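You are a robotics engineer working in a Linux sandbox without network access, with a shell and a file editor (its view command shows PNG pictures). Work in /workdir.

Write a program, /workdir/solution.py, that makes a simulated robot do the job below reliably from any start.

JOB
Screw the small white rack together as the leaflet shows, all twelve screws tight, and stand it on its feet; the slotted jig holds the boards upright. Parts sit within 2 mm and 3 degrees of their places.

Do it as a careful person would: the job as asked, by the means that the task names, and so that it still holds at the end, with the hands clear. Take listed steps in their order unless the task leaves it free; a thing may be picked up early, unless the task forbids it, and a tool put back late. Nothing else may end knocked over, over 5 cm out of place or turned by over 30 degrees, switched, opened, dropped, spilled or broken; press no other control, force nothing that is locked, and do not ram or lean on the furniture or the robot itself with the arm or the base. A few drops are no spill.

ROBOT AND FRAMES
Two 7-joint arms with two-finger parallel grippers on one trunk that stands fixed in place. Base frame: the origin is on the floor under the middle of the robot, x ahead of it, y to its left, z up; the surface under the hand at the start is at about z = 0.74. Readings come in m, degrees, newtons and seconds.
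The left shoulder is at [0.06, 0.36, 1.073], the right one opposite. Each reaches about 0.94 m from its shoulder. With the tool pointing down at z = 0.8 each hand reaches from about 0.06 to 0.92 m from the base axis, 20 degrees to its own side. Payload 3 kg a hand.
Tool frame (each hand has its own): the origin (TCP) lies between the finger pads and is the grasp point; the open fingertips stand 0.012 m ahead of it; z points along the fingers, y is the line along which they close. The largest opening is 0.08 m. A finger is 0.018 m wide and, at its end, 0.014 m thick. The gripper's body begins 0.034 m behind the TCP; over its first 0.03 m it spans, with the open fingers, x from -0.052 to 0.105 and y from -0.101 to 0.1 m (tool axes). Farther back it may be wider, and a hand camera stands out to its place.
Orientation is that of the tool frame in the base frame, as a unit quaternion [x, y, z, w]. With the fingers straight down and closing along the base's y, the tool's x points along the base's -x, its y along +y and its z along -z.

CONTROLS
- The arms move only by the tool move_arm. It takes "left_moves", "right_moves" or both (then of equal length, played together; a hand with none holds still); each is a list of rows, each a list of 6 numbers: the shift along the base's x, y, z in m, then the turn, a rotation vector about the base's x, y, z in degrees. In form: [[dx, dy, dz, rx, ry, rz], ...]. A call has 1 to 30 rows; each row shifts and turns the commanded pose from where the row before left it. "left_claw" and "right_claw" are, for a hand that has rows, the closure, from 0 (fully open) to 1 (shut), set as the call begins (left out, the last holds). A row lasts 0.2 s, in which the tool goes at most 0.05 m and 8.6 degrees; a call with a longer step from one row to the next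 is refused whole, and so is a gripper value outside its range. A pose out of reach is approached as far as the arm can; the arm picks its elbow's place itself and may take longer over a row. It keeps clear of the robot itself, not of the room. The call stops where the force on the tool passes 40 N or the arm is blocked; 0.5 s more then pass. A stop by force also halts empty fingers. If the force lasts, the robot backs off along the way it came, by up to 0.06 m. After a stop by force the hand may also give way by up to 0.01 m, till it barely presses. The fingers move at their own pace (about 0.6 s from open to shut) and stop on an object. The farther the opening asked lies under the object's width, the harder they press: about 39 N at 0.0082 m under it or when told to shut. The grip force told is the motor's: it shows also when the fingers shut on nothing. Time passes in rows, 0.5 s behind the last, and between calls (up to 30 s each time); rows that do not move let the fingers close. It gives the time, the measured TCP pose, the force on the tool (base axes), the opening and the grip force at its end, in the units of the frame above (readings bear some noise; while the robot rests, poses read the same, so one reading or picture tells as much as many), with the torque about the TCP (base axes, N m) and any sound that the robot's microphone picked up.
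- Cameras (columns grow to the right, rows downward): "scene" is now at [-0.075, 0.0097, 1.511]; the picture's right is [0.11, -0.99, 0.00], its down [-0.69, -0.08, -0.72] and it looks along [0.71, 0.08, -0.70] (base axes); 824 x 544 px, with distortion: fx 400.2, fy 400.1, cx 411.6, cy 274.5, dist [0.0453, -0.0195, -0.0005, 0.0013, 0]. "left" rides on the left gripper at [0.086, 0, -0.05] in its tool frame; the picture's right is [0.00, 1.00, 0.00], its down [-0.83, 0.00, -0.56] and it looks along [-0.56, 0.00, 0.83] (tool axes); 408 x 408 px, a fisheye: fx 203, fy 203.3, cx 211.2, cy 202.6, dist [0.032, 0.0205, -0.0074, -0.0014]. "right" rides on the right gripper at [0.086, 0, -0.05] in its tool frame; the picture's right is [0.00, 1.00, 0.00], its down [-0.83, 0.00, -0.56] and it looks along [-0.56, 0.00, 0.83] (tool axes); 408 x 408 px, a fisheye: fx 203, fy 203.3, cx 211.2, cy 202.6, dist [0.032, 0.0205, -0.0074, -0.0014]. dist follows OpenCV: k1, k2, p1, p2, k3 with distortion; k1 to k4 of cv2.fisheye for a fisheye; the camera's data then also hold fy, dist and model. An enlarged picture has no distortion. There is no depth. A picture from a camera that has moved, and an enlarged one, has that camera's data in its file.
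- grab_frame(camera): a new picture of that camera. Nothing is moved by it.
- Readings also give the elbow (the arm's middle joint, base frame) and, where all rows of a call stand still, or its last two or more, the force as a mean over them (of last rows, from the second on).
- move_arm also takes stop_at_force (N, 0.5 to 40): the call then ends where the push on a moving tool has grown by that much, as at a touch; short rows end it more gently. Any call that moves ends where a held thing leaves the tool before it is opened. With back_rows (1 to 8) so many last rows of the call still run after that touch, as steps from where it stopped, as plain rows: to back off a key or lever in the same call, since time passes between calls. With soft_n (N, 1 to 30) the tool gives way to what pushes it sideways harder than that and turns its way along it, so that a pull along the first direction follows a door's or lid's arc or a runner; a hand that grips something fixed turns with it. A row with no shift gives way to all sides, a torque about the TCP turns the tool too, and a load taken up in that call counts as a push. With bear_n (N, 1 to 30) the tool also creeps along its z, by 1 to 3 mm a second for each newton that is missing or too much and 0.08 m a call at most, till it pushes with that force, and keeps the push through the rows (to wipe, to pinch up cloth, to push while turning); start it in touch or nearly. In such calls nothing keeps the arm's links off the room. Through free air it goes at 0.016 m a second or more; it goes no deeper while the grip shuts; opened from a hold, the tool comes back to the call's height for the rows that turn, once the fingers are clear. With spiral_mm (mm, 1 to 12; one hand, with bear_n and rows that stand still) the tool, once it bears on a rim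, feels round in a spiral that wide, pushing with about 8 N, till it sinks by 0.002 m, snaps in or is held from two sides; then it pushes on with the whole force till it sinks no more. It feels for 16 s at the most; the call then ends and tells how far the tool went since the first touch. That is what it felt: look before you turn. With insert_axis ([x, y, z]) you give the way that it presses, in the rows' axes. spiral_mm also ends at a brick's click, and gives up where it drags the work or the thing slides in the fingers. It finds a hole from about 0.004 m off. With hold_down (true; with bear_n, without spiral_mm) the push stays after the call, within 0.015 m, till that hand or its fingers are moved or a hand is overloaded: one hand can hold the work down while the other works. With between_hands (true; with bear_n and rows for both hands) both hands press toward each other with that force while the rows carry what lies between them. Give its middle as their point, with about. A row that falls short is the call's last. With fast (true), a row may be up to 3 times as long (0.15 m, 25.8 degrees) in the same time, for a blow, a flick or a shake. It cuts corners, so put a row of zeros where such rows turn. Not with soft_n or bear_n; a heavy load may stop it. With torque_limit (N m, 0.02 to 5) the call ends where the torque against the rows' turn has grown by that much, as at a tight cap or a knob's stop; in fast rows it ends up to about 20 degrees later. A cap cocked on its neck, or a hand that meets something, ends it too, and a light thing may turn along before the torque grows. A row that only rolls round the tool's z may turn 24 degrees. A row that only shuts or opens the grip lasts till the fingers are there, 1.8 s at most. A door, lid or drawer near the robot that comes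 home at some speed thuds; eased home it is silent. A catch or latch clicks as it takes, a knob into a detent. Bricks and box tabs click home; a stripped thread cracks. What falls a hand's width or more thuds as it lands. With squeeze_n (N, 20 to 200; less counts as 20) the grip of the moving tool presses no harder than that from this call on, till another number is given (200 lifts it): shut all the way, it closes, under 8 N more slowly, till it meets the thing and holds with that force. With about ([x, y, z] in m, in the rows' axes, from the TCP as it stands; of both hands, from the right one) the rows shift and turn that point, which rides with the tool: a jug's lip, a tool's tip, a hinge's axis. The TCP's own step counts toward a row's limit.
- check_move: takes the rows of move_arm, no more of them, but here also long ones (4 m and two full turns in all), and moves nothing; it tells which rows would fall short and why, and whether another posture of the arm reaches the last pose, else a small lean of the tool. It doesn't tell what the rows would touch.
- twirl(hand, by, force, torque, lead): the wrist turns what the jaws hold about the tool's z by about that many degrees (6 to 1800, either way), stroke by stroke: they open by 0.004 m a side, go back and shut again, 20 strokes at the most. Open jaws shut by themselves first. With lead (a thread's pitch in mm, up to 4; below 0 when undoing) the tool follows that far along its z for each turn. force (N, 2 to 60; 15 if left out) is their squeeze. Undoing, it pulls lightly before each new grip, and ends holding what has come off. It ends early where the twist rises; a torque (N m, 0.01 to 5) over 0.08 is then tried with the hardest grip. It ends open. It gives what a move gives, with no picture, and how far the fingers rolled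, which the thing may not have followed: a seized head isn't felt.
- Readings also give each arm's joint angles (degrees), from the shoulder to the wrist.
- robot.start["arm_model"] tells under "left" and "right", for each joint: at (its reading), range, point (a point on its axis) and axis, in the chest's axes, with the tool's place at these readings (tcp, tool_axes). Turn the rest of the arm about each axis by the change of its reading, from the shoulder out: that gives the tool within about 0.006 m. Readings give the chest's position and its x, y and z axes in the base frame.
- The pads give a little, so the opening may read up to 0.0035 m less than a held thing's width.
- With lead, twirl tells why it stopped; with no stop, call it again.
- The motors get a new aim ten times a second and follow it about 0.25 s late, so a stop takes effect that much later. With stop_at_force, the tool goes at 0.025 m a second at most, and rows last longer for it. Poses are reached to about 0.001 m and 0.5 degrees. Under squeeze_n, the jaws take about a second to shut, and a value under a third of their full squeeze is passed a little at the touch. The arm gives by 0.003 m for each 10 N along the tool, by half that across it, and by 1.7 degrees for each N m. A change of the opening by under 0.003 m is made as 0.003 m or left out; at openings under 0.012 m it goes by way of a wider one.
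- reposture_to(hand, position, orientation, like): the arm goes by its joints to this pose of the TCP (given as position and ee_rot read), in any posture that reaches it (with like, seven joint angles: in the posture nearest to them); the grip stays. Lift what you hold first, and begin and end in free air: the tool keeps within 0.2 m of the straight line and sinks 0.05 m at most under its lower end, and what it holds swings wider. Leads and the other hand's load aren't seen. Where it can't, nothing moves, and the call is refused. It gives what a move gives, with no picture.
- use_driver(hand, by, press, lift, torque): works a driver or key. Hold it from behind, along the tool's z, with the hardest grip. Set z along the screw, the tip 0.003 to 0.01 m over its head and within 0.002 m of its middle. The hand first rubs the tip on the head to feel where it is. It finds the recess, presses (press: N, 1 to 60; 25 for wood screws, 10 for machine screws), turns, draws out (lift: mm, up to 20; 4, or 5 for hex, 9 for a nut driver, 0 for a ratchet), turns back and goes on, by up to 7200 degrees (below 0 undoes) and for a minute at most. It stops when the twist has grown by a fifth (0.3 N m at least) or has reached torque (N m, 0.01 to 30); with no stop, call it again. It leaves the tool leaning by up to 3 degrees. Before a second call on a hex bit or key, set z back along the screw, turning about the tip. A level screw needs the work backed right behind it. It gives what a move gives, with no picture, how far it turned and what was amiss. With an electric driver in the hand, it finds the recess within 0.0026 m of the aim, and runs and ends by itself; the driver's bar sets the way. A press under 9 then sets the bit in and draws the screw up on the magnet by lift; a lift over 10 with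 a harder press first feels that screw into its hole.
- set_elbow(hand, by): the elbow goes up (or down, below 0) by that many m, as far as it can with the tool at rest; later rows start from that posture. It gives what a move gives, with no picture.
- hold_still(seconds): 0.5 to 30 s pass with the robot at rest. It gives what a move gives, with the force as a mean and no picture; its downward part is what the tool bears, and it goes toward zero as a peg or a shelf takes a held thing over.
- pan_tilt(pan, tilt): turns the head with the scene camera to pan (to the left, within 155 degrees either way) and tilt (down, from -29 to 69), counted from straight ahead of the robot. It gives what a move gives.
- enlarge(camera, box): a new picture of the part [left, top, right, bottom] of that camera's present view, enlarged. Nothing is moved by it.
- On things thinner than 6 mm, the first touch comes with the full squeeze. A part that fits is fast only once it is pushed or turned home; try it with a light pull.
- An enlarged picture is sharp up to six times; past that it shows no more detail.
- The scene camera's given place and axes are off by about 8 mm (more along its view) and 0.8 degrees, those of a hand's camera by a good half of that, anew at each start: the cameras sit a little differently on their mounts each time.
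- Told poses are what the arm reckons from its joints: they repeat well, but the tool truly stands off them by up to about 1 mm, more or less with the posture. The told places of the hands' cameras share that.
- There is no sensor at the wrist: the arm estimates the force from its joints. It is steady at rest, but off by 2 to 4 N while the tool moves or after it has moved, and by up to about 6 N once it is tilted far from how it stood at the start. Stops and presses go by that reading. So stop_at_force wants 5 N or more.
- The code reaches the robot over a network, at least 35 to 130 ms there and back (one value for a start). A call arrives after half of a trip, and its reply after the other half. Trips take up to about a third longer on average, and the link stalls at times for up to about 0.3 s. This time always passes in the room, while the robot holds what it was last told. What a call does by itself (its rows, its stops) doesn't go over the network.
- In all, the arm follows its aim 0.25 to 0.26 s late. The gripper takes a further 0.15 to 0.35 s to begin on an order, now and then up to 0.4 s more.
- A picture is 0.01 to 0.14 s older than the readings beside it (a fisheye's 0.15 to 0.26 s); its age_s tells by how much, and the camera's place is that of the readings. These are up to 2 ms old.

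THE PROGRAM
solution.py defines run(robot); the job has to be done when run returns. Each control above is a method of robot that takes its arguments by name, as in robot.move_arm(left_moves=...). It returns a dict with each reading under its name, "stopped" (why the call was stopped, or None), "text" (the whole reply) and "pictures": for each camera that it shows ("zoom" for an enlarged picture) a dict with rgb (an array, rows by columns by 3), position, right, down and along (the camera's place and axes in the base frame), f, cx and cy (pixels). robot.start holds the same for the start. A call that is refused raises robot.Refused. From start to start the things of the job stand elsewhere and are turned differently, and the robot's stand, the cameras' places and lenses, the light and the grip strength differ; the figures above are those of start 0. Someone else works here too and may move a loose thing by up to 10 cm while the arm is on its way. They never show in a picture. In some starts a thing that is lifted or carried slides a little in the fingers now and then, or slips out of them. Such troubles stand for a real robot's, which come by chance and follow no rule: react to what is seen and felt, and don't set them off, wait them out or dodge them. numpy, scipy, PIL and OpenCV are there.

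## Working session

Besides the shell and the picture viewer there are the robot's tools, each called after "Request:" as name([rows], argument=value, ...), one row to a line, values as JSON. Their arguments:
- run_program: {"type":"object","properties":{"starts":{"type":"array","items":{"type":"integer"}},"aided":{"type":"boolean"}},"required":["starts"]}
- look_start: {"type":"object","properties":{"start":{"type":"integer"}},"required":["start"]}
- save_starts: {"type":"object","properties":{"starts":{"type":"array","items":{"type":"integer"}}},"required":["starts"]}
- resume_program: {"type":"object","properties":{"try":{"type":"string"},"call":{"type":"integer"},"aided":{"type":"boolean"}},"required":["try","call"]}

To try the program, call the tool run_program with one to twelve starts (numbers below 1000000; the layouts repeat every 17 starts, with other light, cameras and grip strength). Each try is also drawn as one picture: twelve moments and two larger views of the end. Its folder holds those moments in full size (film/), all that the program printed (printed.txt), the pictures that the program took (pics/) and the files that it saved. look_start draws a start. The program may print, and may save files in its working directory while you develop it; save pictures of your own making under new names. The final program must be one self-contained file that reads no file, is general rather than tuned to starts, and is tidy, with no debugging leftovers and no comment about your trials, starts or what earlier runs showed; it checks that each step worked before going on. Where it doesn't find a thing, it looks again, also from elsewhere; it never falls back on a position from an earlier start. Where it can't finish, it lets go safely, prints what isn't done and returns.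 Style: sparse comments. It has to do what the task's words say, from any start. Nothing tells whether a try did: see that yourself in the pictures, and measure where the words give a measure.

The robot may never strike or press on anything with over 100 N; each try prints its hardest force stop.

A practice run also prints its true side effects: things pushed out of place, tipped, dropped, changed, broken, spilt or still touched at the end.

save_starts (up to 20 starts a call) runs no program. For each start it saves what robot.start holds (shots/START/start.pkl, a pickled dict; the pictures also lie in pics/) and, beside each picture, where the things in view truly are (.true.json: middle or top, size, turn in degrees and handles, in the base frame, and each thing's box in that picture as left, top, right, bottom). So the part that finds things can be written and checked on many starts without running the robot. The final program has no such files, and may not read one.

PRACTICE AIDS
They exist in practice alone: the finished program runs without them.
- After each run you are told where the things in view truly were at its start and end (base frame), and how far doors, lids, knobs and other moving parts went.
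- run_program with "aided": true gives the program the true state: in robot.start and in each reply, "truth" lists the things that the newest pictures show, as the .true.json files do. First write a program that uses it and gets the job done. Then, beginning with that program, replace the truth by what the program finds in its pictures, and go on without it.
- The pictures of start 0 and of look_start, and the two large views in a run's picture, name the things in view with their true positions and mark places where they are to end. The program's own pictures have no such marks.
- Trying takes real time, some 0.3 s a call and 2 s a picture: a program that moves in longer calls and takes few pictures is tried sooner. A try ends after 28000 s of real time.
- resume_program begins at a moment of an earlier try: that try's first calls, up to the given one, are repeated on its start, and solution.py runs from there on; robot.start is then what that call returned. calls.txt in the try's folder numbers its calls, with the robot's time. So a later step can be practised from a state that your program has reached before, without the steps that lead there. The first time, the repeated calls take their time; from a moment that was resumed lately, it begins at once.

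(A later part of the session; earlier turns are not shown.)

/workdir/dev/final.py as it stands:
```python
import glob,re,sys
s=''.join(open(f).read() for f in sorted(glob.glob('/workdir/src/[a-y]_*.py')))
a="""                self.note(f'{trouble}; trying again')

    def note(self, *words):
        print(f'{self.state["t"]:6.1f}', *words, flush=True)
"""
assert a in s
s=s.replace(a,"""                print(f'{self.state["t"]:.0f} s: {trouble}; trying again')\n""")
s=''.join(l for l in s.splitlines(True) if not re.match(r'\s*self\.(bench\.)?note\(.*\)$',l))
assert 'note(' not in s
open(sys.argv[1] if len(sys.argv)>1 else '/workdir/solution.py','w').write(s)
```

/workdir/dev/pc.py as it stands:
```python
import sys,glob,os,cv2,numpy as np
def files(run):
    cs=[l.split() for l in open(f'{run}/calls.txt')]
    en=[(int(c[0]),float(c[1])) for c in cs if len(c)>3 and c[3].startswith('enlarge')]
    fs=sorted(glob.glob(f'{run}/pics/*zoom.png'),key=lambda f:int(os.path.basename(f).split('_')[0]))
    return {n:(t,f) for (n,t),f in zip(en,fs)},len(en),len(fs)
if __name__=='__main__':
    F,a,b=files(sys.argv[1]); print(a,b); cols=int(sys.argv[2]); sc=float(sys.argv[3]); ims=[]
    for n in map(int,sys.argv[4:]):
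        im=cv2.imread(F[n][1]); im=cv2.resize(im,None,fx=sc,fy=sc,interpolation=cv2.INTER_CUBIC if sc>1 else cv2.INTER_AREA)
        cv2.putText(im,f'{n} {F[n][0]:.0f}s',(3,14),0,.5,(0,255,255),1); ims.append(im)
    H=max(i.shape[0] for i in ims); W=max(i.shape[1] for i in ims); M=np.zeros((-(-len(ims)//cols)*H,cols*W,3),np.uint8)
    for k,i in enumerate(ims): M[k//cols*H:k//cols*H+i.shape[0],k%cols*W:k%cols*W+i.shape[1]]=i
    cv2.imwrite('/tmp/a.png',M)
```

View /tmp/a.png

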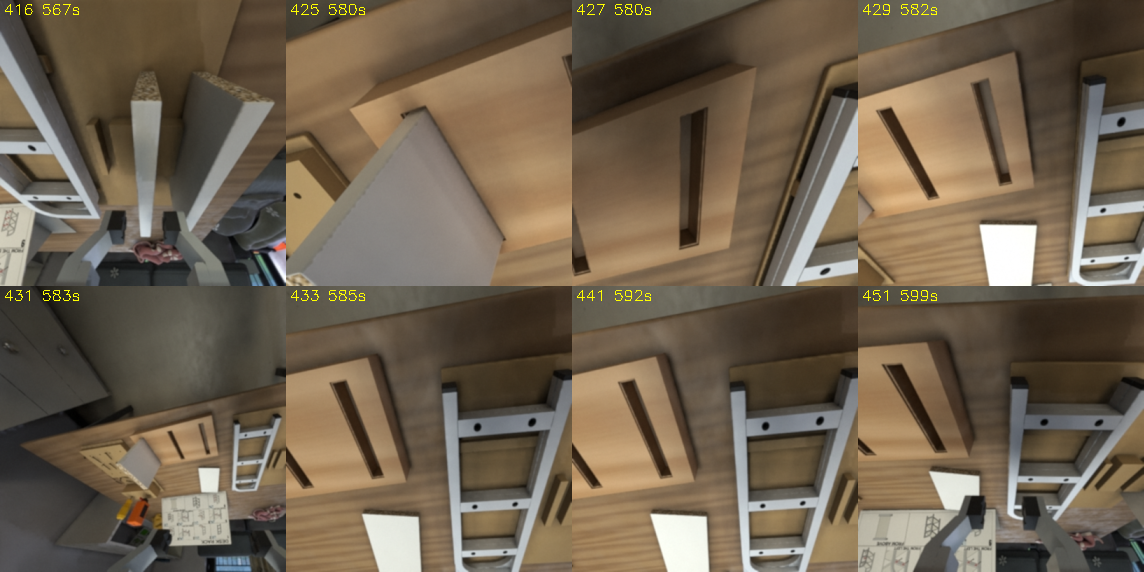

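```bash
cd /workdir; python3 dev/final.py; diff /tmp/solution_067.py solution.py; cp solution.py /tmp/solution_069.py; cp -r src /tmp/src_069; OMP_NUM_THREADS=1 timeout 250 python3 /tmp/s1.py 2>&1 | tail -2 | cut -c1-200; cmp solution.py /tmp/solution_069.py; grep -c "note(\|open(" solution.py
```

```text
2621,2622c2621,2624
<         _, share, _ = refine(shape, [self.scene(rack.corners())], rack.pose, reaches=(0.01, 0.005, 0.003))
<         if share < 0.4:
---
>         view = self.scene(rack.corners())
>         share = max(refine(shape, [view], rack.pose + [x, y, 0], FREE, (0.006, 0.003, 0.002))[1]
>                     for x, y in itertools.product((-0.008, 0, 0.008), repeat=2))
>         if share < 0.45:
    standing 1.0
['jig', 'holder', 'driver', 'hand driver', 'insert', 'backdrop', 'backdrop', 'rack']
0
```

Request:
run_program(starts=[151,152,153,154,155,156,157,158,159,160,161,162])

```text
start 151: the program ran to its end; ended at 1937 s after 1383 calls; force stops 0; side effects: none; picture: runs/069_start151/film.png
truly, at the start (base frame, m): small ladder frame middle [0.645, 0.0, 0.747], turned -90.0 degrees; small shelf board middle [0.718, 0.454, 0.795], turned 2.0 degrees; small shelf board middle [0.72, 0.404, 0.795], turned 2.0 degrees; small shelf board middle [0.722, 0.354, 0.795], turned 2.0 degrees; small ladder frame middle [0.727, 0.247, 0.765], turned 2.0 degrees; black screw middle [0.586, -0.185, 0.743], turned 117.0 degrees; electric cross screwdriver middle [0.822, -0.256, 0.901], turned -90.0 degrees; cross screwdriver middle [0.824, -0.345, 0.843], turned -90.0 degrees; way bar (green end pushed in: it drives in; red: o middle [0.817, -0.256, 0.85], slid to 0.005 (shut -0.005, open 0.005); shelf board insert middle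 [0.723, 0.329, 0.755], turned -88.0 degrees; screw holder middle [0.73, -0.3, 0.775], turned -90.0 degrees; electric cross screwdriver shaft middle [0.823, -0.255, 0.797], turned to -0.1 degrees (shut 0.0, open 360.0); slotted jig middle [0.8, -0.028, 0.76], turned -88.0 degrees
truly, at the end (base frame, m): small ladder frame middle [0.622, -0.097, 0.895], turned 91.0 degrees; small shelf board middle [0.622, -0.005, 0.975], turned 90.0 degrees; small shelf board middle [0.623, -0.005, 0.875], turned 90.0 degrees; small shelf board middle [0.622, -0.006, 0.775], turned 90.0 degrees; small ladder frame middle [0.623, 0.087, 0.895], turned 55.0 degrees; black screw middle [0.65, -0.089, 0.975], turned 180.0 degrees
truly, parts that move: way bar (green end pushed in: it drives in; red: o slides from -5 (shut) to 5 (open) mm: 5 at the start, 5 to 5 on the way, 5 at the end; electric cross screwdriver shaft turns from 0 (shut) to 360 (open) degrees: -0.1 at the start, -32837.5 to -0.1 on the way, -32836.2 at the end
1491 s: the fingers missed the screw; trying again
1755 s: the hole is not where it was; trying again
The rack is screwed together and stands on its feet.

start 152: the program ran to its end; ended at 1878 s after 1454 calls; force stops 0; side effects: none; picture: runs/069_start152/film.png
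truly, at the start (base frame, m): small ladder frame middle [0.597, -0.078, 0.747], turned -92.0 degrees; small shelf board middle [0.736, 0.413, 0.795], turned -2.0 degrees; small shelf board middle [0.734, 0.363, 0.795], turned -2.0 degrees; small shelf board middle [0.733, 0.313, 0.795], turned -2.0 degrees; small ladder frame middle [0.75, 0.189, 0.765], turned 171.0 degrees; black screw middle [0.591, -0.468, 0.743], turned 136.0 degrees; black screw middle [0.62, -0.467, 0.743], turned 146.0 degrees; screw holder middle [0.73, -0.35, 0.775], turned -90.0 degrees; electric cross screwdriver middle [0.822, -0.306, 0.901], turned -90.0 degrees; cross screwdriver middle [0.824, -0.395, 0.843], turned -90.0 degrees; way bar (green end pushed in: it drives in; red: o middle [0.817, -0.306, 0.85], slid to 0.005 (shut -0.005, open 0.005); shelf board insert middle [0.732, 0.288, 0.755], turned -92.0 degrees; slotted jig middle [0.782, -0.052, 0.76], turned -93.0 degrees
truly, at the end (base frame, m): small ladder frame middle [0.624, -0.14, 0.895], turned 90.0 degrees; small shelf board middle [0.624, -0.047, 0.975], turned 90.0 degrees; small shelf board middle [0.624, -0.048, 0.875], turned 90.0 degrees; small shelf board middle [0.624, -0.048, 0.775], turned 90.0 degrees; small ladder frame middle [0.624, 0.044, 0.895], turned 88.0 degrees; black screw middle [0.652, 0.036, 0.974], turned -180.0 degrees; cross screwdriver middle [0.818, -0.398, 0.843], turned -91.0 degrees; electric cross screwdriver middle [0.818, -0.305, 0.901], turned -91.0 degrees; screw holder middle [0.724, -0.351, 0.775], turned -91.0 degrees
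truly, parts that move: way bar (green end pushed in: it drives in; red: o slides from -5 (shut) to 5 (open) mm: 5 at the start, 5 to 5 on the way, 5 at the end; electric cross screwdriver shaft turns from 0 (shut) to 360 (open) degrees: -0.1 at the start, -35970.6 to -0.1 on the way, -35970.6 at the end
1236 s: the screw has rolled; trying again
1344 s: the screw slipped from the right hand; trying again
1690 s: the hole is not where it was; trying again
The rack is screwed together and stands on its feet.

start 153: the program ran to its end; ended at 1728 s after 1292 calls; force stops 0; side effects: none; picture: runs/069_start153/film.png
truly, at the start (base frame, m): small ladder frame middle [0.645, 0.1, 0.747], turned -90.0 degrees; small shelf board middle [0.732, 0.559, 0.795], turned 3.0 degrees; small shelf board middle [0.735, 0.509, 0.795], turned 3.0 degrees; small shelf board middle [0.738, 0.459, 0.795], turned 3.0 degrees; small ladder frame middle [0.725, 0.346, 0.765], turned 174.0 degrees; electric cross screwdriver middle [0.822, -0.156, 0.901], turned -90.0 degrees; screw holder middle [0.73, -0.2, 0.775], turned -90.0 degrees; way bar (green end pushed in: it drives in; red: o middle [0.817, -0.156, 0.85], slid to 0.005 (shut -0.005, open 0.005); cross screwdriver middle [0.824, -0.245, 0.843], turned -90.0 degrees; electric cross screwdriver shaft middle [0.823, -0.155, 0.797], turned to -0.1 degrees (shut 0.0, open 360.0); slotted jig middle [0.81, 0.103, 0.76], turned -85.0 degrees; shelf board insert middle [0.74, 0.434, 0.755], turned -87.0 degrees
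truly, at the end (base frame, m): small ladder frame middle [0.625, 0.006, 0.895], turned 89.0 degrees; small shelf board middle [0.625, 0.098, 0.975], turned 90.0 degrees; small shelf board middle [0.625, 0.098, 0.875], turned 90.0 degrees; small shelf board middle [0.625, 0.097, 0.775], turned 90.0 degrees; small ladder frame middle [0.625, 0.19, 0.895], turned 132.0 degrees; black screw middle [0.597, 0.014, 0.975], turned -180.0 degrees; desk fan middle [0.3, -0.765, 1.149], turned -180.0 degrees
truly, parts that move: way bar (green end pushed in: it drives in; red: o slides from -5 (shut) to 5 (open) mm: 5 at the start, 5 to 5 on the way, 5 at the end; electric cross screwdriver shaft turns from 0 (shut) to 360 (open) degrees: -0.1 at the start, -32800.3 to -0.1 on the way, -32800.3 at the end
631 s: the screw has rolled; trying again
1556 s: the hole is not where it was; trying again
The rack is screwed together and stands on its feet.

start 154: the program ran to its end; ended at 2122 s after 1526 calls; force stops 0; side effects: none; picture: runs/069_start154/film.png
truly, at the start (base frame, m): small ladder frame middle [0.645, 0.0, 0.747], turned -90.0 degrees; small shelf board middle [0.75, 0.464, 0.795], turned -4.0 degrees; small shelf board middle [0.746, 0.415, 0.795], turned -4.0 degrees; small shelf board middle [0.743, 0.365, 0.795], turned -4.0 degrees; small ladder frame middle [0.735, 0.258, 0.765], turned -4.0 degrees; black screw middle [0.633, -0.413, 0.743], turned 119.0 degrees; electric cross screwdriver middle [0.822, -0.256, 0.901], turned -90.0 degrees; cross screwdriver middle [0.824, -0.345, 0.843], turned -90.0 degrees; way bar (green end pushed in: it drives in; red: o middle [0.817, -0.256, 0.85], slid to 0.005 (shut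 -0.005, open 0.005); screw holder middle [0.73, -0.3, 0.775], turned -90.0 degrees; slotted jig middle [0.787, 0.015, 0.76], turned -91.0 degrees
truly, at the end (base frame, m): small ladder frame middle [0.624, -0.092, 0.895], turned 91.0 degrees; small shelf board middle [0.624, 0.0, 0.975], turned 90.0 degrees; small shelf board middle [0.624, 0.0, 0.875], turned 90.0 degrees; small shelf board middle [0.624, 0.0, 0.775], turned 90.0 degrees; small ladder frame middle [0.624, 0.092, 0.895], turned 34.0 degrees
truly, parts that move: way bar (green end pushed in: it drives in; red: o slides from -5 (shut) to 5 (open) mm: 5 at the start, 5 to 5 on the way, 5 at the end; electric cross screwdriver shaft turns from 0 (shut) to 360 (open) degrees: -0.1 at the start, -32471.1 to -0.1 on the way, -32471.1 at the end
205 s: the screw has rolled; trying again
1380 s: the screw has rolled; trying again
1408 s: the screw slipped from the right hand; trying again
1865 s: the bit does not find the recess; trying again
The rack is screwed together and stands on its feet.

start 155: the program ran to its end; ended at 2155 s after 1531 calls; force stops 3, the hardest at 40 N; side effects: none; picture: runs/069_start155/film.png
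truly, at the start (base frame, m): small ladder frame middle [0.695, 0.1, 0.747], turned -90.0 degrees; small shelf board middle [0.804, 0.564, 0.795], turned -6.0 degrees; small shelf board middle [0.799, 0.514, 0.795], turned -6.0 degrees; small shelf board middle [0.793, 0.464, 0.795], turned -6.0 degrees; small ladder frame middle [0.782, 0.358, 0.765], turned -6.0 degrees; black screw middle [0.706, -0.081, 0.743], turned 112.0 degrees; black screw middle [0.66, -0.084, 0.743], turned -107.0 degrees; electric cross screwdriver middle [0.872, -0.156, 0.901], turned -90.0 degrees; way bar (green end pushed in: it drives in; red: o middle [0.867, -0.156, 0.85], slid to 0.005 (shut -0.005, open 0.005); screw holder middle [0.78, -0.2, 0.775], turned -90.0 degrees; cross screwdriver middle [0.874, -0.245, 0.843], turned -90.0 degrees; electric cross screwdriver shaft middle [0.873, -0.155, 0.797], turned to -0.1 degrees (shut 0.0, open 360.0); shelf board insert middle [0.79, 0.44, 0.755], turned -96.0 degrees; slotted jig middle [0.851, 0.105, 0.76], turned -87.0 degrees
truly, at the end (base frame, m): small ladder frame middle [0.67, 0.004, 0.895], turned 89.0 degrees; small shelf board middle [0.67, 0.096, 0.975], turned 90.0 degrees; small shelf board middle [0.67, 0.096, 0.875], turned 90.0 degrees; small shelf board middle [0.67, 0.096, 0.775], turned 90.0 degrees; small ladder frame middle [0.67, 0.188, 0.895], turned 138.0 degrees; black screw middle [0.698, 0.012, 0.875], turned -180.0 degrees; black screw middle [0.698, 0.012, 0.775], turned -180.0 degrees; desk fan speed dial middle [0.35, -0.695, 0.997], turned to 0.0 degrees (shut 0.0, open 120.0); desk fan middle [0.35, -0.765, 1.149], turned -180.0 degrees; top white chest drawer middle [0.15, -0.695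, 0.81], slid to 0.0 (shut 0.0, open 0.343)
truly, parts that move: way bar (green end pushed in: it drives in; red: o slides from -5 (shut) to 5 (open) mm: 5 at the start, 5 to 5 on the way, 5 at the end; electric cross screwdriver shaft turns from 0 (shut) to 360 (open) degrees: -0.1 at the start, -32789.9 to -0.1 on the way, -32789.9 at the end; top white chest drawer slides from 0 (shut) to 343 (open) mm: 0 at the start, 0 to 0 on the way, 0 at the end; desk fan speed dial turns from 0 (shut) to 120 (open) degrees: 0 at the start, 0 to 0 on the way, 0 at the end
208 s: the screw has rolled; trying again
754 s: the screw has rolled; trying again
756 s: the screw is not where it was; trying again
1328 s: the screw has rolled; trying again
1377 s: the screw slipped from the right hand; trying again
1614 s: the fingers missed the screw; trying again
1968 s: the hole is not where it was; trying again
The rack is screwed together and stands on its feet.

start 156: the program ran to its end; ended at 2028 s after 1492 calls; force stops 0; side effects: none; picture: runs/069_start156/film.png
truly, at the start (base frame, m): small ladder frame middle [0.645, -0.05, 0.747], turned -90.0 degrees; small shelf board middle [0.717, 0.403, 0.795], turned 0.0 degrees; small shelf board middle [0.717, 0.353, 0.795], turned 0.0 degrees; small shelf board middle [0.717, 0.303, 0.795], turned 0.0 degrees; small ladder frame middle [0.716, 0.196, 0.765], turned 0.0 degrees; black screw middle [0.61, -0.232, 0.743], turned -180.0 degrees; cross screwdriver middle [0.824, -0.395, 0.843], turned -90.0 degrees; screw holder middle [0.73, -0.35, 0.775], turned -90.0 degrees; electric cross screwdriver middle [0.822, -0.306, 0.901], turned -90.0 degrees; shelf board insert middle [0.717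, 0.278, 0.755], turned -90.0 degrees; way bar (green end pushed in: it drives in; red: o middle [0.817, -0.306, 0.85], slid to 0.005 (shut -0.005, open 0.005); slotted jig middle [0.797, -0.038, 0.76], turned -90.0 degrees; electric cross screwdriver shaft middle [0.823, -0.305, 0.797], turned to -0.1 degrees (shut 0.0, open 360.0)
truly, at the end (base frame, m): small ladder frame middle [0.623, -0.141, 0.895], turned 89.0 degrees; small shelf board middle [0.623, -0.049, 0.975], turned 90.0 degrees; small shelf board middle [0.623, -0.049, 0.875], turned 90.0 degrees; small shelf board middle [0.623, -0.049, 0.775], turned 90.0 degrees; small ladder frame middle [0.623, 0.043, 0.895], turned 103.0 degrees; black screw middle [0.65, -0.133, 0.775], turned 180.0 degrees; desk fan speed dial middle [0.3, -0.845, 0.997], turned to 0.0 degrees (shut 0.0, open 120.0); electric cross screwdriver middle [0.822, -0.302, 0.901], turned -90.0 degrees
truly, parts that move: way bar (green end pushed in: it drives in; red: o slides from -5 (shut) to 5 (open) mm: 5 at the start, 5 to 5 on the way, 5 at the end; electric cross screwdriver shaft turns from 0 (shut) to 360 (open) degrees: -0.1 at the start, -40554.3 to -0.1 on the way, -40554.3 at the end; desk fan speed dial turns from 0 (shut) to 120 (open) degrees: 0 at the start, 0 to 0 on the way, 0 at the end
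1151 s: the screw does not go home; trying again
1171 s: the bit does not find the recess; trying again
1404 s: the screw is not in the fingers; trying again
1671 s: the screw slipped from the right hand; trying again
1859 s: the hole is not where it was; trying again
The rack is screwed together and stands on its feet.

start 157: the program ran to its end; ended at 1819 s after 1290 calls; force stops 1, the hardest at 40 N; side effects: none; picture: runs/069_start157/film.png
truly, at the start (base frame, m): small ladder frame middle [0.695, 0.0, 0.747], turned -90.0 degrees; small shelf board middle [0.802, 0.468, 0.795], turned -3.0 degrees; small shelf board middle [0.799, 0.418, 0.795], turned -3.0 degrees; small shelf board middle [0.796, 0.368, 0.795], turned -3.0 degrees; small ladder frame middle [0.79, 0.261, 0.765], turned -3.0 degrees; black screw middle [0.635, -0.403, 0.743], turned 162.0 degrees; electric cross screwdriver middle [0.872, -0.256, 0.901], turned -90.0 degrees; cross screwdriver middle [0.874, -0.345, 0.843], turned -90.0 degrees; screw holder middle [0.78, -0.3, 0.775], turned -90.0 degrees; way bar (green end pushed in: it drives in; red: o middle [0.867, -0.256, 0.85], slid to 0.005 (shut -0.005, open 0.005); electric cross screwdriver shaft middle [0.873, -0.255, 0.797], turned to -0.1 degrees (shut 0.0, open 360.0); shelf board insert middle [0.795, 0.343, 0.755], turned -93.0 degrees
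truly, at the end (base frame, m): small ladder frame middle [0.672, -0.091, 0.895], turned 91.0 degrees; small shelf board middle [0.672, 0.002, 0.975], turned 90.0 degrees; small shelf board middle [0.672, 0.001, 0.875], turned 90.0 degrees; small shelf board middle [0.672, 0.001, 0.775], turned 90.0 degrees; small ladder frame middle [0.672, 0.093, 0.895], turned 59.0 degrees; black screw middle [0.7, 0.086, 0.975], turned 3.0 degrees; desk fan speed dial middle [0.35, -0.795, 0.997], turned to 0.0 degrees (shut 0.0, open 120.0); desk fan middle [0.35, -0.865, 1.149], turned -180.0 degrees
truly, parts that move: way bar (green end pushed in: it drives in; red: o slides from -5 (shut) to 5 (open) mm: 5 at the start, 5 to 5 on the way, 5 at the end; electric cross screwdriver shaft turns from 0 (shut) to 360 (open) degrees: -0.1 at the start, -32942 to -0.1 on the way, -32942 at the end; desk fan speed dial turns from 0 (shut) to 120 (open) degrees: 0 at the start, 0 to 0 on the way, 0 at the end
823 s: the screw has rolled; trying again
1633 s: the hole is not where it was; trying again
The rack is screwed together and stands on its feet.

start 158: the program ran to its end; ended at 2533 s after 1765 calls; force stops 1, the hardest at 40 N; side effects: none; picture: runs/069_start158/film.png
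truly, at the start (base frame, m): small ladder frame middle [0.695, 0.05, 0.747], turned -90.0 degrees; small shelf board middle [0.782, 0.514, 0.795], turned -2.0 degrees; small shelf board middle [0.78, 0.464, 0.795], turned -2.0 degrees; small shelf board middle [0.778, 0.414, 0.795], turned -2.0 degrees; small ladder frame middle [0.774, 0.307, 0.765], turned -2.0 degrees; electric cross screwdriver middle [0.872, -0.206, 0.901], turned -90.0 degrees; way bar (green end pushed in: it drives in; red: o middle [0.867, -0.206, 0.85], slid to 0.005 (shut -0.005, open 0.005); cross screwdriver middle [0.874, -0.295, 0.843], turned -90.0 degrees; screw holder middle [0.78, -0.25, 0.775], turned -90.0 degrees; slotted jig middle [0.853, 0.042, 0.76], turned -85.0 degrees
truly, at the end (base frame, m): small ladder frame middle [0.676, -0.042, 0.895], turned 91.0 degrees; small shelf board middle [0.676, 0.051, 0.975], turned 90.0 degrees; small shelf board middle [0.676, 0.05, 0.875], turned 90.0 degrees; small shelf board middle [0.676, 0.05, 0.775], turned 90.0 degrees; small ladder frame middle [0.676, 0.142, 0.895], turned 61.0 degrees; desk fan middle [0.35, -0.815, 1.149], turned -180.0 degrees
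truly, parts that move: way bar (green end pushed in: it drives in; red: o slides from -5 (shut) to 5 (open) mm: 5 at the start, 5 to 5 on the way, 5 at the end; electric cross screwdriver shaft turns from 0 (shut) to 360 (open) degrees: -0.1 at the start, -34734.3 to -0.1 on the way, -34734.3 at the end
309 s: the fingers missed the screw; trying again
769 s: the screw is not where it was; trying again
866 s: the fingers missed the screw; trying again
1071 s: the first frame slipped from the left hand; trying again
1126 s: the screw has rolled; trying again
1151 s: the screw is not in the fingers; trying again
1926 s: stopped in row 6 (right hand): the force on the tool changed by as much as was asked; the commanded pose now lies on the row's line, as far along as the tool got; trying again
2296 s: the right arm fell short by 12 mm, 1 degrees; trying again
2332 s: the hole is not where it was; trying again
The rack is screwed together and stands on its feet.

start 159: the program ran to its end; ended at 1869 s after 1421 calls; force stops 0; side effects: none; picture: runs/069_start159/film.png
truly, at the start (base frame, m): small ladder frame middle [0.672, 0.048, 0.747], turned -90.0 degrees; small shelf board middle [0.767, 0.519, 0.795], turned 4.0 degrees; small shelf board middle [0.771, 0.47, 0.795], turned 4.0 degrees; small shelf board middle [0.774, 0.42, 0.795], turned 4.0 degrees; small ladder frame middle [0.781, 0.313, 0.765], turned 4.0 degrees; electric cross screwdriver middle [0.872, -0.206, 0.901], turned -90.0 degrees; cross screwdriver middle [0.874, -0.295, 0.843], turned -90.0 degrees; way bar (green end pushed in: it drives in; red: o middle [0.867, -0.206, 0.85], slid to 0.005 (shut -0.005, open 0.005); screw holder middle [0.78, -0.25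, 0.775], turned -90.0 degrees
truly, at the end (base frame, m): small ladder frame middle [0.673, -0.039, 0.895], turned 89.0 degrees; small shelf board middle [0.673, 0.053, 0.975], turned 90.0 degrees; small shelf board middle [0.673, 0.053, 0.875], turned 90.0 degrees; small shelf board middle [0.673, 0.052, 0.775], turned 90.0 degrees; small ladder frame middle [0.673, 0.145, 0.895], turned 101.0 degrees; desk fan middle [0.35, -0.815, 1.149], turned -180.0 degrees
truly, parts that move: way bar (green end pushed in: it drives in; red: o slides from -5 (shut) to 5 (open) mm: 5 at the start, 5 to 5 on the way, 5 at the end; electric cross screwdriver shaft turns from 0 (shut) to 360 (open) degrees: -0.1 at the start, -32732.5 to -0.1 on the way, -32732.5 at the end
149 s: there is no room for the screw on the holder; trying again
1312 s: the screw has rolled; trying again
The rack is screwed together and stands on its feet.

start 160: the program ran to its end; ended at 1784 s after 1346 calls; force stops 2, the hardest at 48 N; side effects: none; picture: runs/069_start160/film.png
truly, at the start (base frame, m): small ladder frame middle [0.722, 0.014, 0.747], turned 79.0 degrees; small shelf board middle [0.842, 0.465, 0.795], turned -2.0 degrees; small shelf board middle [0.84, 0.415, 0.795], turned -2.0 degrees; small shelf board middle [0.838, 0.365, 0.795], turned -2.0 degrees; small ladder frame middle [0.876, 0.261, 0.765], turned -177.0 degrees; black screw middle [0.694, -0.417, 0.743], turned -141.0 degrees; black screw middle [0.681, -0.185, 0.743], turned -136.0 degrees; shelf board insert middle [0.838, 0.34, 0.755], turned -92.0 degrees; screw holder middle [0.83, -0.3, 0.775], turned -90.0 degrees; slotted jig middle [0.89, 0.005, 0.76], turned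 -89.0 degrees; electric cross screwdriver middle [0.922, -0.256, 0.901], turned -90.0 degrees
truly, at the end (base frame, m): small ladder frame middle [0.714, 0.001, 0.747], turned -90.0 degrees; small shelf board middle [0.713, -0.079, 0.839], turned 89.0 degrees; small shelf board middle [0.714, 0.02, 0.839], turned 88.0 degrees; small shelf board middle [0.714, 0.121, 0.839], turned 88.0 degrees; small ladder frame middle [0.714, 0.001, 0.931], turned -90.0 degrees; black screw middle [0.686, -0.078, 0.937], turned 30.0 degrees; black screw middle [0.686, 0.121, 0.939], turned 164.0 degrees; black screw middle [0.685, -0.079, 0.755], turned 142.0 degrees; black screw middle [0.686, 0.022, 0.937], turned 86.0 degrees; desk fan speed dial middle [0.4, -0.795, 0.997], turned to 0.0 degrees (shut 0.0, open 120.0); desk fan middle [0.4, -0.865, 1.149], turned -180.0 degrees
truly, parts that move: desk fan speed dial turns from 0 (shut) to 120 (open) degrees: 0 at the start, 0 to 0 on the way, 0 at the end; way bar (green end pushed in: it drives in; red: o slides from -5 (shut) to 5 (open) mm: 5 at the start, 5 to 5 on the way, 5 at the end; electric cross screwdriver shaft turns from 0 (shut) to 360 (open) degrees: -0.1 at the start, -17022.3 to -0.1 on the way, -17022.3 at the end
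748 s: the screw has rolled; trying again
810 s: the screw slipped from the right hand; trying again
1290 s: the second frame slipped from the left hand; trying again
1589 s: the fingers missed the screw; trying again
1760 s: stopped in row 3 (right hand): the force on the tool changed by as much as was asked; the commanded pose now lies on the row's line, as far along as the tool got; trying again
1767 s: stopped in row 4 (right hand): the force on the tool changed by as much as was asked; the commanded pose now lies on the row's line, as far along as the tool got; trying again
1772 s: stopped in row 4 (right hand): the force on the tool changed by as much as was asked; the commanded pose now lies on the row's line, as far along as the tool got; trying again
Stopped: stopped in row 4 (right hand): the force on the tool changed by as much as was asked; the commanded pose now lies on the row's line, as far along as the tool got. Not done: screw that down; stand the rack on its feet; put the screw holder back; see that the rack stands

start 161: the program ran to its end; ended at 1787 s after 1361 calls; force stops 0; side effects: none; picture: runs/069_start161/film.png
truly, at the start (base frame, m): small ladder frame middle [0.637, -0.01, 0.747], turned 86.0 degrees; small shelf board middle [0.735, 0.438, 0.795], turned -1.0 degrees; small shelf board middle [0.734, 0.388, 0.795], turned -1.0 degrees; small shelf board middle [0.733, 0.338, 0.795], turned -1.0 degrees; small ladder frame middle [0.731, 0.231, 0.765], turned -1.0 degrees; black screw middle [0.557, -0.261, 0.743], turned 163.0 degrees; black screw middle [0.61, -0.189, 0.743], turned 159.0 degrees; black screw middle [0.586, -0.408, 0.743], turned 67.0 degrees; electric cross screwdriver middle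 [0.822, -0.256, 0.901], turned -90.0 degrees; cross screwdriver middle [0.824, -0.345, 0.843], turned -90.0 degrees; slotted jig middle [0.804, 0.009, 0.76], turned -86.0 degrees; screw holder middle [0.73, -0.3, 0.775], turned -90.0 degrees; way bar (green end pushed in: it drives in; red: o middle [0.817, -0.256, 0.85], slid to 0.005 (shut -0.005, open 0.005); shelf board insert middle [0.732, 0.313, 0.755], turned -91.0 degrees; electric cross screwdriver shaft middle [0.823, -0.255, 0.797], turned to -0.1 degrees (shut 0.0, open 360.0)
truly, at the end (base frame, m): small ladder frame middle [0.624, -0.101, 0.895], turned 90.0 degrees; small shelf board middle [0.624, -0.009, 0.975], turned 90.0 degrees; small shelf board middle [0.624, -0.01, 0.875], turned 90.0 degrees; small shelf board middle [0.624, -0.01, 0.775], turned 90.0 degrees; small ladder frame middle [0.624, 0.082, 0.895], turned 102.0 degrees; black screw middle [0.596, 0.075, 0.975], turned 180.0 degrees; black screw middle [0.652, -0.094, 0.775], turned -180.0 degrees; black screw middle [0.652, -0.093, 0.975], turned -179.0 degrees
truly, parts that move: way bar (green end pushed in: it drives in; red: o slides from -5 (shut) to 5 (open) mm: 5 at the start, 5 to 5 on the way, 5 at the end; electric cross screwdriver shaft turns from 0 (shut) to 360 (open) degrees: -0.1 at the start, -32661.3 to -0.1 on the way, -32661.3 at the end
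802 s: the screw has rolled; trying again
1490 s: the screw has rolled; trying again
1615 s: the hole is not where it was; trying again
The rack is screwed together and stands on its feet.

start 162: the program ran to its end; ended at 1685 s after 1227 calls; force stops 0; side effects: none; picture: runs/069_start162/film.png
truly, at the start (base frame, m): small ladder frame middle [0.664, 0.064, 0.747], turned 93.0 degrees; small shelf board middle [0.79, 0.51, 0.795], turned 0.0 degrees; small shelf board middle [0.79, 0.46, 0.795], turned 0.0 degrees; small shelf board middle [0.79, 0.41, 0.795], turned 0.0 degrees; small ladder frame middle [0.79, 0.303, 0.765], turned 0.0 degrees; black screw middle [0.641, -0.356, 0.743], turned 72.0 degrees; electric cross screwdriver middle [0.872, -0.206, 0.901], turned -90.0 degrees; cross screwdriver middle [0.874, -0.295, 0.843], turned -90.0 degrees; way bar (green end pushed in: it drives in; red: o middle [0.867, -0.206, 0.85], slid to 0.005 (shut -0.005, open 0.005); screw holder middle [0.78, -0.25, 0.775], turned -90.0 degrees; shelf board insert middle [0.79, 0.385, 0.755], turned -90.0 degrees; slotted jig middle [0.858, 0.061, 0.76], turned -95.0 degrees
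truly, at the end (base frame, m): small ladder frame middle [0.67, -0.042, 0.895], turned 91.0 degrees; small shelf board middle [0.67, 0.05, 0.975], turned 90.0 degrees; small shelf board middle [0.67, 0.05, 0.875], turned 90.0 degrees; small shelf board middle [0.67, 0.05, 0.775], turned 90.0 degrees; small ladder frame middle [0.67, 0.142, 0.895], turned 32.0 degrees; black screw middle [0.642, 0.134, 0.875], turned 0.0 degrees; desk fan speed dial middle [0.35, -0.745, 0.997], turned to 0.0 degrees (shut 0.0, open 120.0); desk fan middle [0.35, -0.815, 1.149], turned -180.0 degrees
truly, parts that move: way bar (green end pushed in: it drives in; red: o slides from -5 (shut) to 5 (open) mm: 5 at the start, 5 to 5 on the way, 5 at the end; desk fan speed dial turns from 0 (shut) to 120 (open) degrees: 0 at the start, 0 to 0 on the way, 0 at the end; electric cross screwdriver shaft turns from 0 (shut) to 360 (open) degrees: -0.1 at the start, -33039.6 to -0.1 on the way, -33039.6 at the end
682 s: the screw has rolled; trying again
The rack is screwed together and stands on its feet.
```

```bash
cd /workdir && cmp solution.py /tmp/solution_069.py && wc solution.py && ls runs | tail -14 && cat runs/069_start160/printed.txt | tail -30 && grep -n "stopped" runs/069_start160/calls.txt | tail -20
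```

```text
  2669  16305 135947 solution.py
067_start150
068_start149
069_start151
069_start152
069_start153
069_start154
069_start155
069_start156
069_start157
069_start158
069_start159
069_start160
069_start161
069_start162
748 s: the screw has rolled; trying again
810 s: the screw slipped from the right hand; trying again
1290 s: the second frame slipped from the left hand; trying again
1589 s: the fingers missed the screw; trying again
1760 s: stopped in row 3 (right hand): the force on the tool changed by as much as was asked; the commanded pose now lies on the row's line, as far along as the tool got; trying again
1767 s: stopped in row 4 (right hand): the force on the tool changed by as much as was asked; the commanded pose now lies on the row's line, as far along as the tool got; trying again
1772 s: stopped in row 4 (right hand): the force on the tool changed by as much as was asked; the commanded pose now lies on the row's line, as far along as the tool got; trying again
Stopped: stopped in row 4 (right hand): the force on the tool changed by as much as was asked; the commanded pose now lies on the row's line, as far along as the tool got. Not done: screw that down; stand the rack on its feet; put the screw holder back; see that the rack stands
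```

```bash
cd /workdir && tail -75 runs/069_start160/calls.txt | cut -c1-330
```

```text
1272 1682.5 s move_arm
1273 1683.9 s move_arm
1274 1685.0 s move_arm
1275 1687.9 s move_arm
1276 1689.1 s move_arm
1277 1693.6 s move_arm
1278 1694.8 s move_arm
1279 1699.0 s move_arm
1280 1700.4 s move_arm
1281 1700.4 s enlarge
1282 1700.5 s enlarge
1283 1700.6 s enlarge
1284 1702.2 s move_arm
1285 1702.2 s enlarge
1286 1703.4 s move_arm
1287 1705.1 s move_arm
1288 1706.1 s move_arm
1289 1707.2 s move_arm
1290 1708.8 s move_arm
1291 1713.7 s move_arm
1292 1714.8 s move_arm
1293 1715.9 s move_arm
1294 1717.1 s move_arm
1295 1718.7 s move_arm
1296 1723.6 s move_arm
1297 1726.5 s move_arm
1298 1728.7 s move_arm
1299 1728.7 s enlarge
1300 1728.8 s enlarge
1301 1728.8 s enlarge
1302 1728.9 s enlarge
1303 1730.5 s move_arm
1304 1730.5 s enlarge
1305 1730.6 s enlarge
1306 1730.6 s enlarge
1307 1730.7 s enlarge
1308 1732.2 s move_arm
1309 1732.3 s enlarge
1310 1732.3 s enlarge
1311 1732.4 s enlarge
1312 1732.4 s enlarge
1313 1734.4 s move_arm
1314 1734.5 s enlarge
1315 1734.5 s enlarge
1316 1734.6 s enlarge
1317 1734.6 s enlarge
1318 1736.2 s move_arm
1319 1736.2 s enlarge
1320 1736.3 s enlarge
1321 1736.3 s enlarge
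1322 1736.4 s enlarge
1323 1756.0 s move_arm
1324 1756.0 s enlarge
1325 1756.2 s enlarge
1326 1757.5 s move_arm
1327 1758.3 s move_arm
1328 1760.1 s move_arm
1329 1762.1 s move_arm
1330 1763.2 s move_arm
1331 1763.3 s enlarge
1332 1763.4 s enlarge
1333 1765.0 s move_arm
1334 1766.8 s move_arm
1335 1768.8 s move_arm
1336 1768.9 s enlarge
1337 1769.0 s enlarge
1338 1770.5 s move_arm
1339 1772.4 s move_arm
1340 1774.4 s move_arm
1341 1774.4 s enlarge
1342 1774.6 s enlarge
1343 1776.1 s move_arm
1344 1778.1 s move_arm
1345 1782.1 s move_arm
1346 1783.5 s move_arm
```

```bash
cd /workdir && python3 dev/pc.py runs/069_start160 4 0.7 1319 1320 1324 1325 1331 1332 1336 1337 1341 1342 && cat src/j_driving.py
```

```text
503 503


# ---------------------------------------------------------------- driving screws

RECESS, BIT_RADIUS, STANDING = 0.003, 0.0029, 0.0128
AROUND = [(0, 0), (-1, 0), (1, 0), (0, 1), (0, -1), (-1.4, 1.2), (1.4, -1.2), (1.4, 1.2), (-1.4, -1.2)]
HOLE_RIM, HEAD_RIM = (COUNTERSINK, 3, 115), (HEAD_RADIUS, 65, 180)


def rim_marks(view, disc, pose, reach, cover):
    """Marks on a dark disc, given as its radius and the span of angles from the camera's side that are free."""
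    near = heading(pose.local(view.pose.p))
    spokes = np.array([level(near + sign * angle) for angle in range(*disc[1:], 6) for sign in (-1, 1)])
    return trace(view, pose, spokes * disc[0], np.cross(Z, spokes), reach, cover, dark=True)


def find_rim(views, place, disc):
    pose, share, _ = refine(disc, views, Pose(place), FREE[:len(views) + 1], (0.003, 0.0015, 0.0006), rim_marks)
    return pose.p if share > 0.65 else None


def find_stud(views, hole):
    """Where a hole and the head of the screw in it are, as the second of two views shows them."""
    places = [find_rim([view], hole, HOLE_RIM) for view in views]
    if any(place is None for place in places):
        raise Trouble('the hole is not where it was')
    views[0].pose += places[1] - places[0]
    for height in (0.0145, 0.009, 0.003):
        head = find_rim(views, places[1] + Z * height, HEAD_RIM)
        if head is not None and np.linalg.norm((head - places[1])[:2]) < 0.0035:
            return places[1], head
    raise Trouble('no screw shows in the hole')


def find_bit(view, pose, pitch=0.0002):
    """A point on the ray to the tip of a bit near the pose, which shows dark before the white frame."""
    side = unit(np.cross(Z, pose.local(view.pose.p)))
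    points = grid(pose @ Pose(R=np.c_[side, Z, np.cross(side, Z)]), (0.011, 0.024), pitch)
    plan = cv2.GaussianBlur(view.plan(points)[..., 2], (0, 0), 1)
    plan = np.maximum(plan, np.percentile(plan, 90) - 0.85)
    y, x = np.mgrid[-15:33, -25:26] * pitch
    outside = abs(x) - np.minimum(0.0003 + 0.42 * y, BIT_RADIUS)
    score = 1.0
    for sign in (-1, 1):
        light, dark = ((sign * x >= 0) & (abs(outside - band) < 0.0006) for band in (0.0006, -0.0006))
        dark &= y > 0
        score *= np.maximum(cv2.matchTemplate(plan, np.float32(light / light.sum() - dark / dark.sum()), cv2.TM_CCORR), 0)
    _, contrast, _, (column, row) = cv2.minMaxLoc(score)
    if contrast < 0.2 ** 2:
        raise Trouble('the tip of the bit does not show')
    return points[row + 15, column + 25]


class Driller(Fitter):
    """Works the electric driver."""

    def around(self, step):
        yaw = self.driver.pose.yaw
        return [(level(yaw) * along + level(yaw + 90) * across) * step for along, across in AROUND]

    def gauge_bit(self, rung):
        """Measure where the bit's tip is in the hand: by a picture of it before a rung, and by a touch on that."""
        arm = self.right
        hover = self.upright_over(rung, PROUD + 0.014, 0.035)
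        tip, ray = hover(arm.grip.p), hover.R @ (arm.grip.p - arm.mount.p)
        self.travel(arm, hover + (rung - tip + ray * (tip - rung)[2] / ray[2]), margin=0.005, rest=2)
        view = arm.look(self.driver.pose(Boxes([(-0.012, 0.012), (-0.012, 0.012), (-0.005, 0.015)]).corners()))
        ray = view.tool.local(find_bit(view, view.tool @ arm.grip)) - arm.mount.p

        def place_tip(longer):
            axis = arm.grip.R[:, 2]
            tip = arm.mount.p + ray * ((arm.grip.p - arm.mount.p) @ axis - longer) / (ray @ axis)
            self.note('bit', arm.grip.local(tip) * 1e3)
            arm.grip = Pose(tip, spin_between(arm.grip.p, tip) @ arm.grip.R)

        place_tip(0)
        above = Pose.holding(arm.grip.p, rung + Z * 0.008, arm.aim.R)
        # The force reading jumps as the arm turns downward, so only the second, slow move counts as the touch.
        arm.move(above + Z * 0.012, above, step=0.005, feel=True, stop_at_force=8)
        if not arm.move(above - Z * 0.02, step=0.0015, feel=True, stop_at_force=6):
            raise Trouble('the frame is not felt under the bit')
        longer = arm.exact()(arm.grip.p)[2] - rung[2]
        arm.back_off(Z * (PROUD + 0.014), step=0.015)
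        if abs(longer) > 0.012:
            raise Trouble('the frame is not felt under the bit')
        place_tip(longer)

    def look_at_stud(self, index, sides=(0.07, 0)):
        arm, views, expected = self.right, [], self.frame.pose(HOLES[index])
        hover = self.upright_over(expected, PROUD + 0.014, 0.035)
        for side in sides:
            self.travel(arm, hover - hover.R[:, 1] * side, margin=0.005, rest=2)
            views.append(arm.look(expected + STUD.grown(0.01).corners()))
        hole, head = find_stud(views, expected)
        self.note('stud', index, (hole - expected) * 1e3, (head - hole) * 1e3)
        self.frame.pose += (hole - expected) / 2
        return hole, head

    def seat_bit(self, head):
        """Wiggle the bit on and around the head's middle till it sinks well below the top, as seen or as felt."""
        arm, top, offsets = self.right, head[2], self.around(0.0012)
        for offset in offsets[:5] + offsets[:3]:
            above = np.r_[head[:2], top + 0.003] + offset
            arm.move(arm.aim + (above - self.bit()), step=0.008, rest=2)
            self.aim_bit(above)
            arm.move(arm.aim - Z * 0.006, step=0.002, rest=5, bear_n=5, **DOWN)
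            top = np.clip(self.bit()[2], top, head[2] + RECESS)
            if self.bit()[2] > top - RECESS / 2:
                arm.move(*(arm.aim.turned(spin(Z * turn), self.bit()) for turn in (8, -8, 0)),
                         about=arm.grip.p, turn=4, rest=2, bear_n=6, **DOWN)
            depth = top - self.bit()[2]
            self.note('seat', (self.bit() - head) * 1e3, arm.force)
            if RECESS / 2 < depth < RECESS + 0.003:
                return
            arm.back_off(Z * (max(depth, 0) + 0.003), step=0.003)
            if depth > RECESS:
                break
        arm.move(arm.aim + Z * 0.012)
        raise Trouble('the bit does not find the recess')

    def start_screw(self, pilot):
        """Hang a screw that stands beside its pilot hole over it by the bit's magnet, and press till it bites."""
        arm, start, sunk = self.right, self.bit()[2], 0
        for offset in self.around(0.0013):
            arm.back_off(Z * (sunk + 0.004), step=0.002, rest=2)
            self.aim_bit(np.r_[pilot[:2], start + 0.001] + offset)
            arm.move(arm.aim - Z * 0.002, arm.aim - Z * 0.004 - level(self.driver.pose.yaw) * 0.001, step=0.001)
            arm.move(rest=10, bear_n=12, **DOWN)
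            self.note('pressed', (self.bit() - pilot) * 1e3, arm.force)
            sunk = max(start - self.bit()[2], 0)
            # One that goes all the way down has slipped off the board.
            if 0.002 < sunk < 0.009:
                return
        arm.back_off(Z * (sunk + 0.008), step=0.002)
        raise Trouble('the screw does not bite')

    def run_driver(self, depth, floor):
        """Press on the seated driver, which starts it, till it stalls or passes the floor; gives its tip's height."""
        arm = self.right
        arm.move(arm.aim - Z * depth, step=0.0006, bear_n=24, **DOWN)
        for _ in range(8):
            if (last := self.bit()[2]) < floor:
                break
            arm.move(rest=8, bear_n=28, **DOWN)
            self.note('run', (self.bit()[2] - self.frame.pose.p[2]) * 1e3, arm.force, arm.reading('wrist_torque'))
            if self.bit()[2] > last - 0.0003:
                break
        stalled = self.bit()[2]
        arm.back_off(Z * (0.012 + max(floor - stalled, 0)), step=0.004)
        arm.move(arm.aim + Z * 0.022)
        return stalled

    def drive(self, index):
        """Drive a screw till the driver stalls with its head flush."""
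        self.take_driver()
        if self.frame_moved:
            self.sight(self.right, self.frame, PAST_DRIVER, FLAT)
        self.frame_moved, self.right.grip = True, self.proven_grip
        self.gauge_bit(self.frame.pose(HOLES[index] * X))
        hole, head = self.look_at_stud(index)
        self.frame_moved, proud = False, head[2] - hole[2]
        if proud < 0.005 and index not in self.begun:
            self.loose.remove(index)
            self.used, self.counted = self.used - 1, False
            return
        # A screw that stands in its pilot hole sinks no farther by itself, however low the pictures put it.
        if proud > STANDING - 0.0025 and index not in self.begun:
            head[2] = max(head[2], hole[2] + STANDING)
        self.seat_bit(head)
        self.proven_grip = self.right.grip
        if self.bit()[2] > hole[2] + STANDING - 0.0006:
            self.start_screw(hole + self.misses[index] * (not self.tight))
        self.begun.add(index)
        sunk = hole[2] - self.run_driver(min(proud, PROUD - 0.003), hole[2] - 3 * RECESS)
        self.frame_moved = True
        hole, head = self.look_at_stud(index, (0, 0.07))
        self.frame_moved = False
        if not RECESS / 2 < sunk < 3 * RECESS or head[2] > hole[2] + 0.0022:
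            raise Trouble('the screw does not go home')
        self.loose.remove(index)
        self.tight.append(index)

    def screw_frame(self):
        """Fix the frame that lies on the boards, from the bottom board to the top one."""
        self.begun = set()
        for _ in range(4):
            for index in sorted(range(len(HOLES)), key=lambda k: self.frame.pose(HOLES[k]) @ [0.3, 1, 0]):
                if index not in self.loose + self.tight:
                    self.persist(self.set_screw, index, tries=14)
            self.park(self.left)
            for index in sorted(self.loose):
                self.persist(self.drive, index, tries=8)
                if index not in self.tight:
                    break
            self.persist(self.return_driver)
            self.persist(self.square_driver)
            if len(self.tight) == len(HOLES):
                return
        raise Trouble('screws keep falling out of their holes')
```

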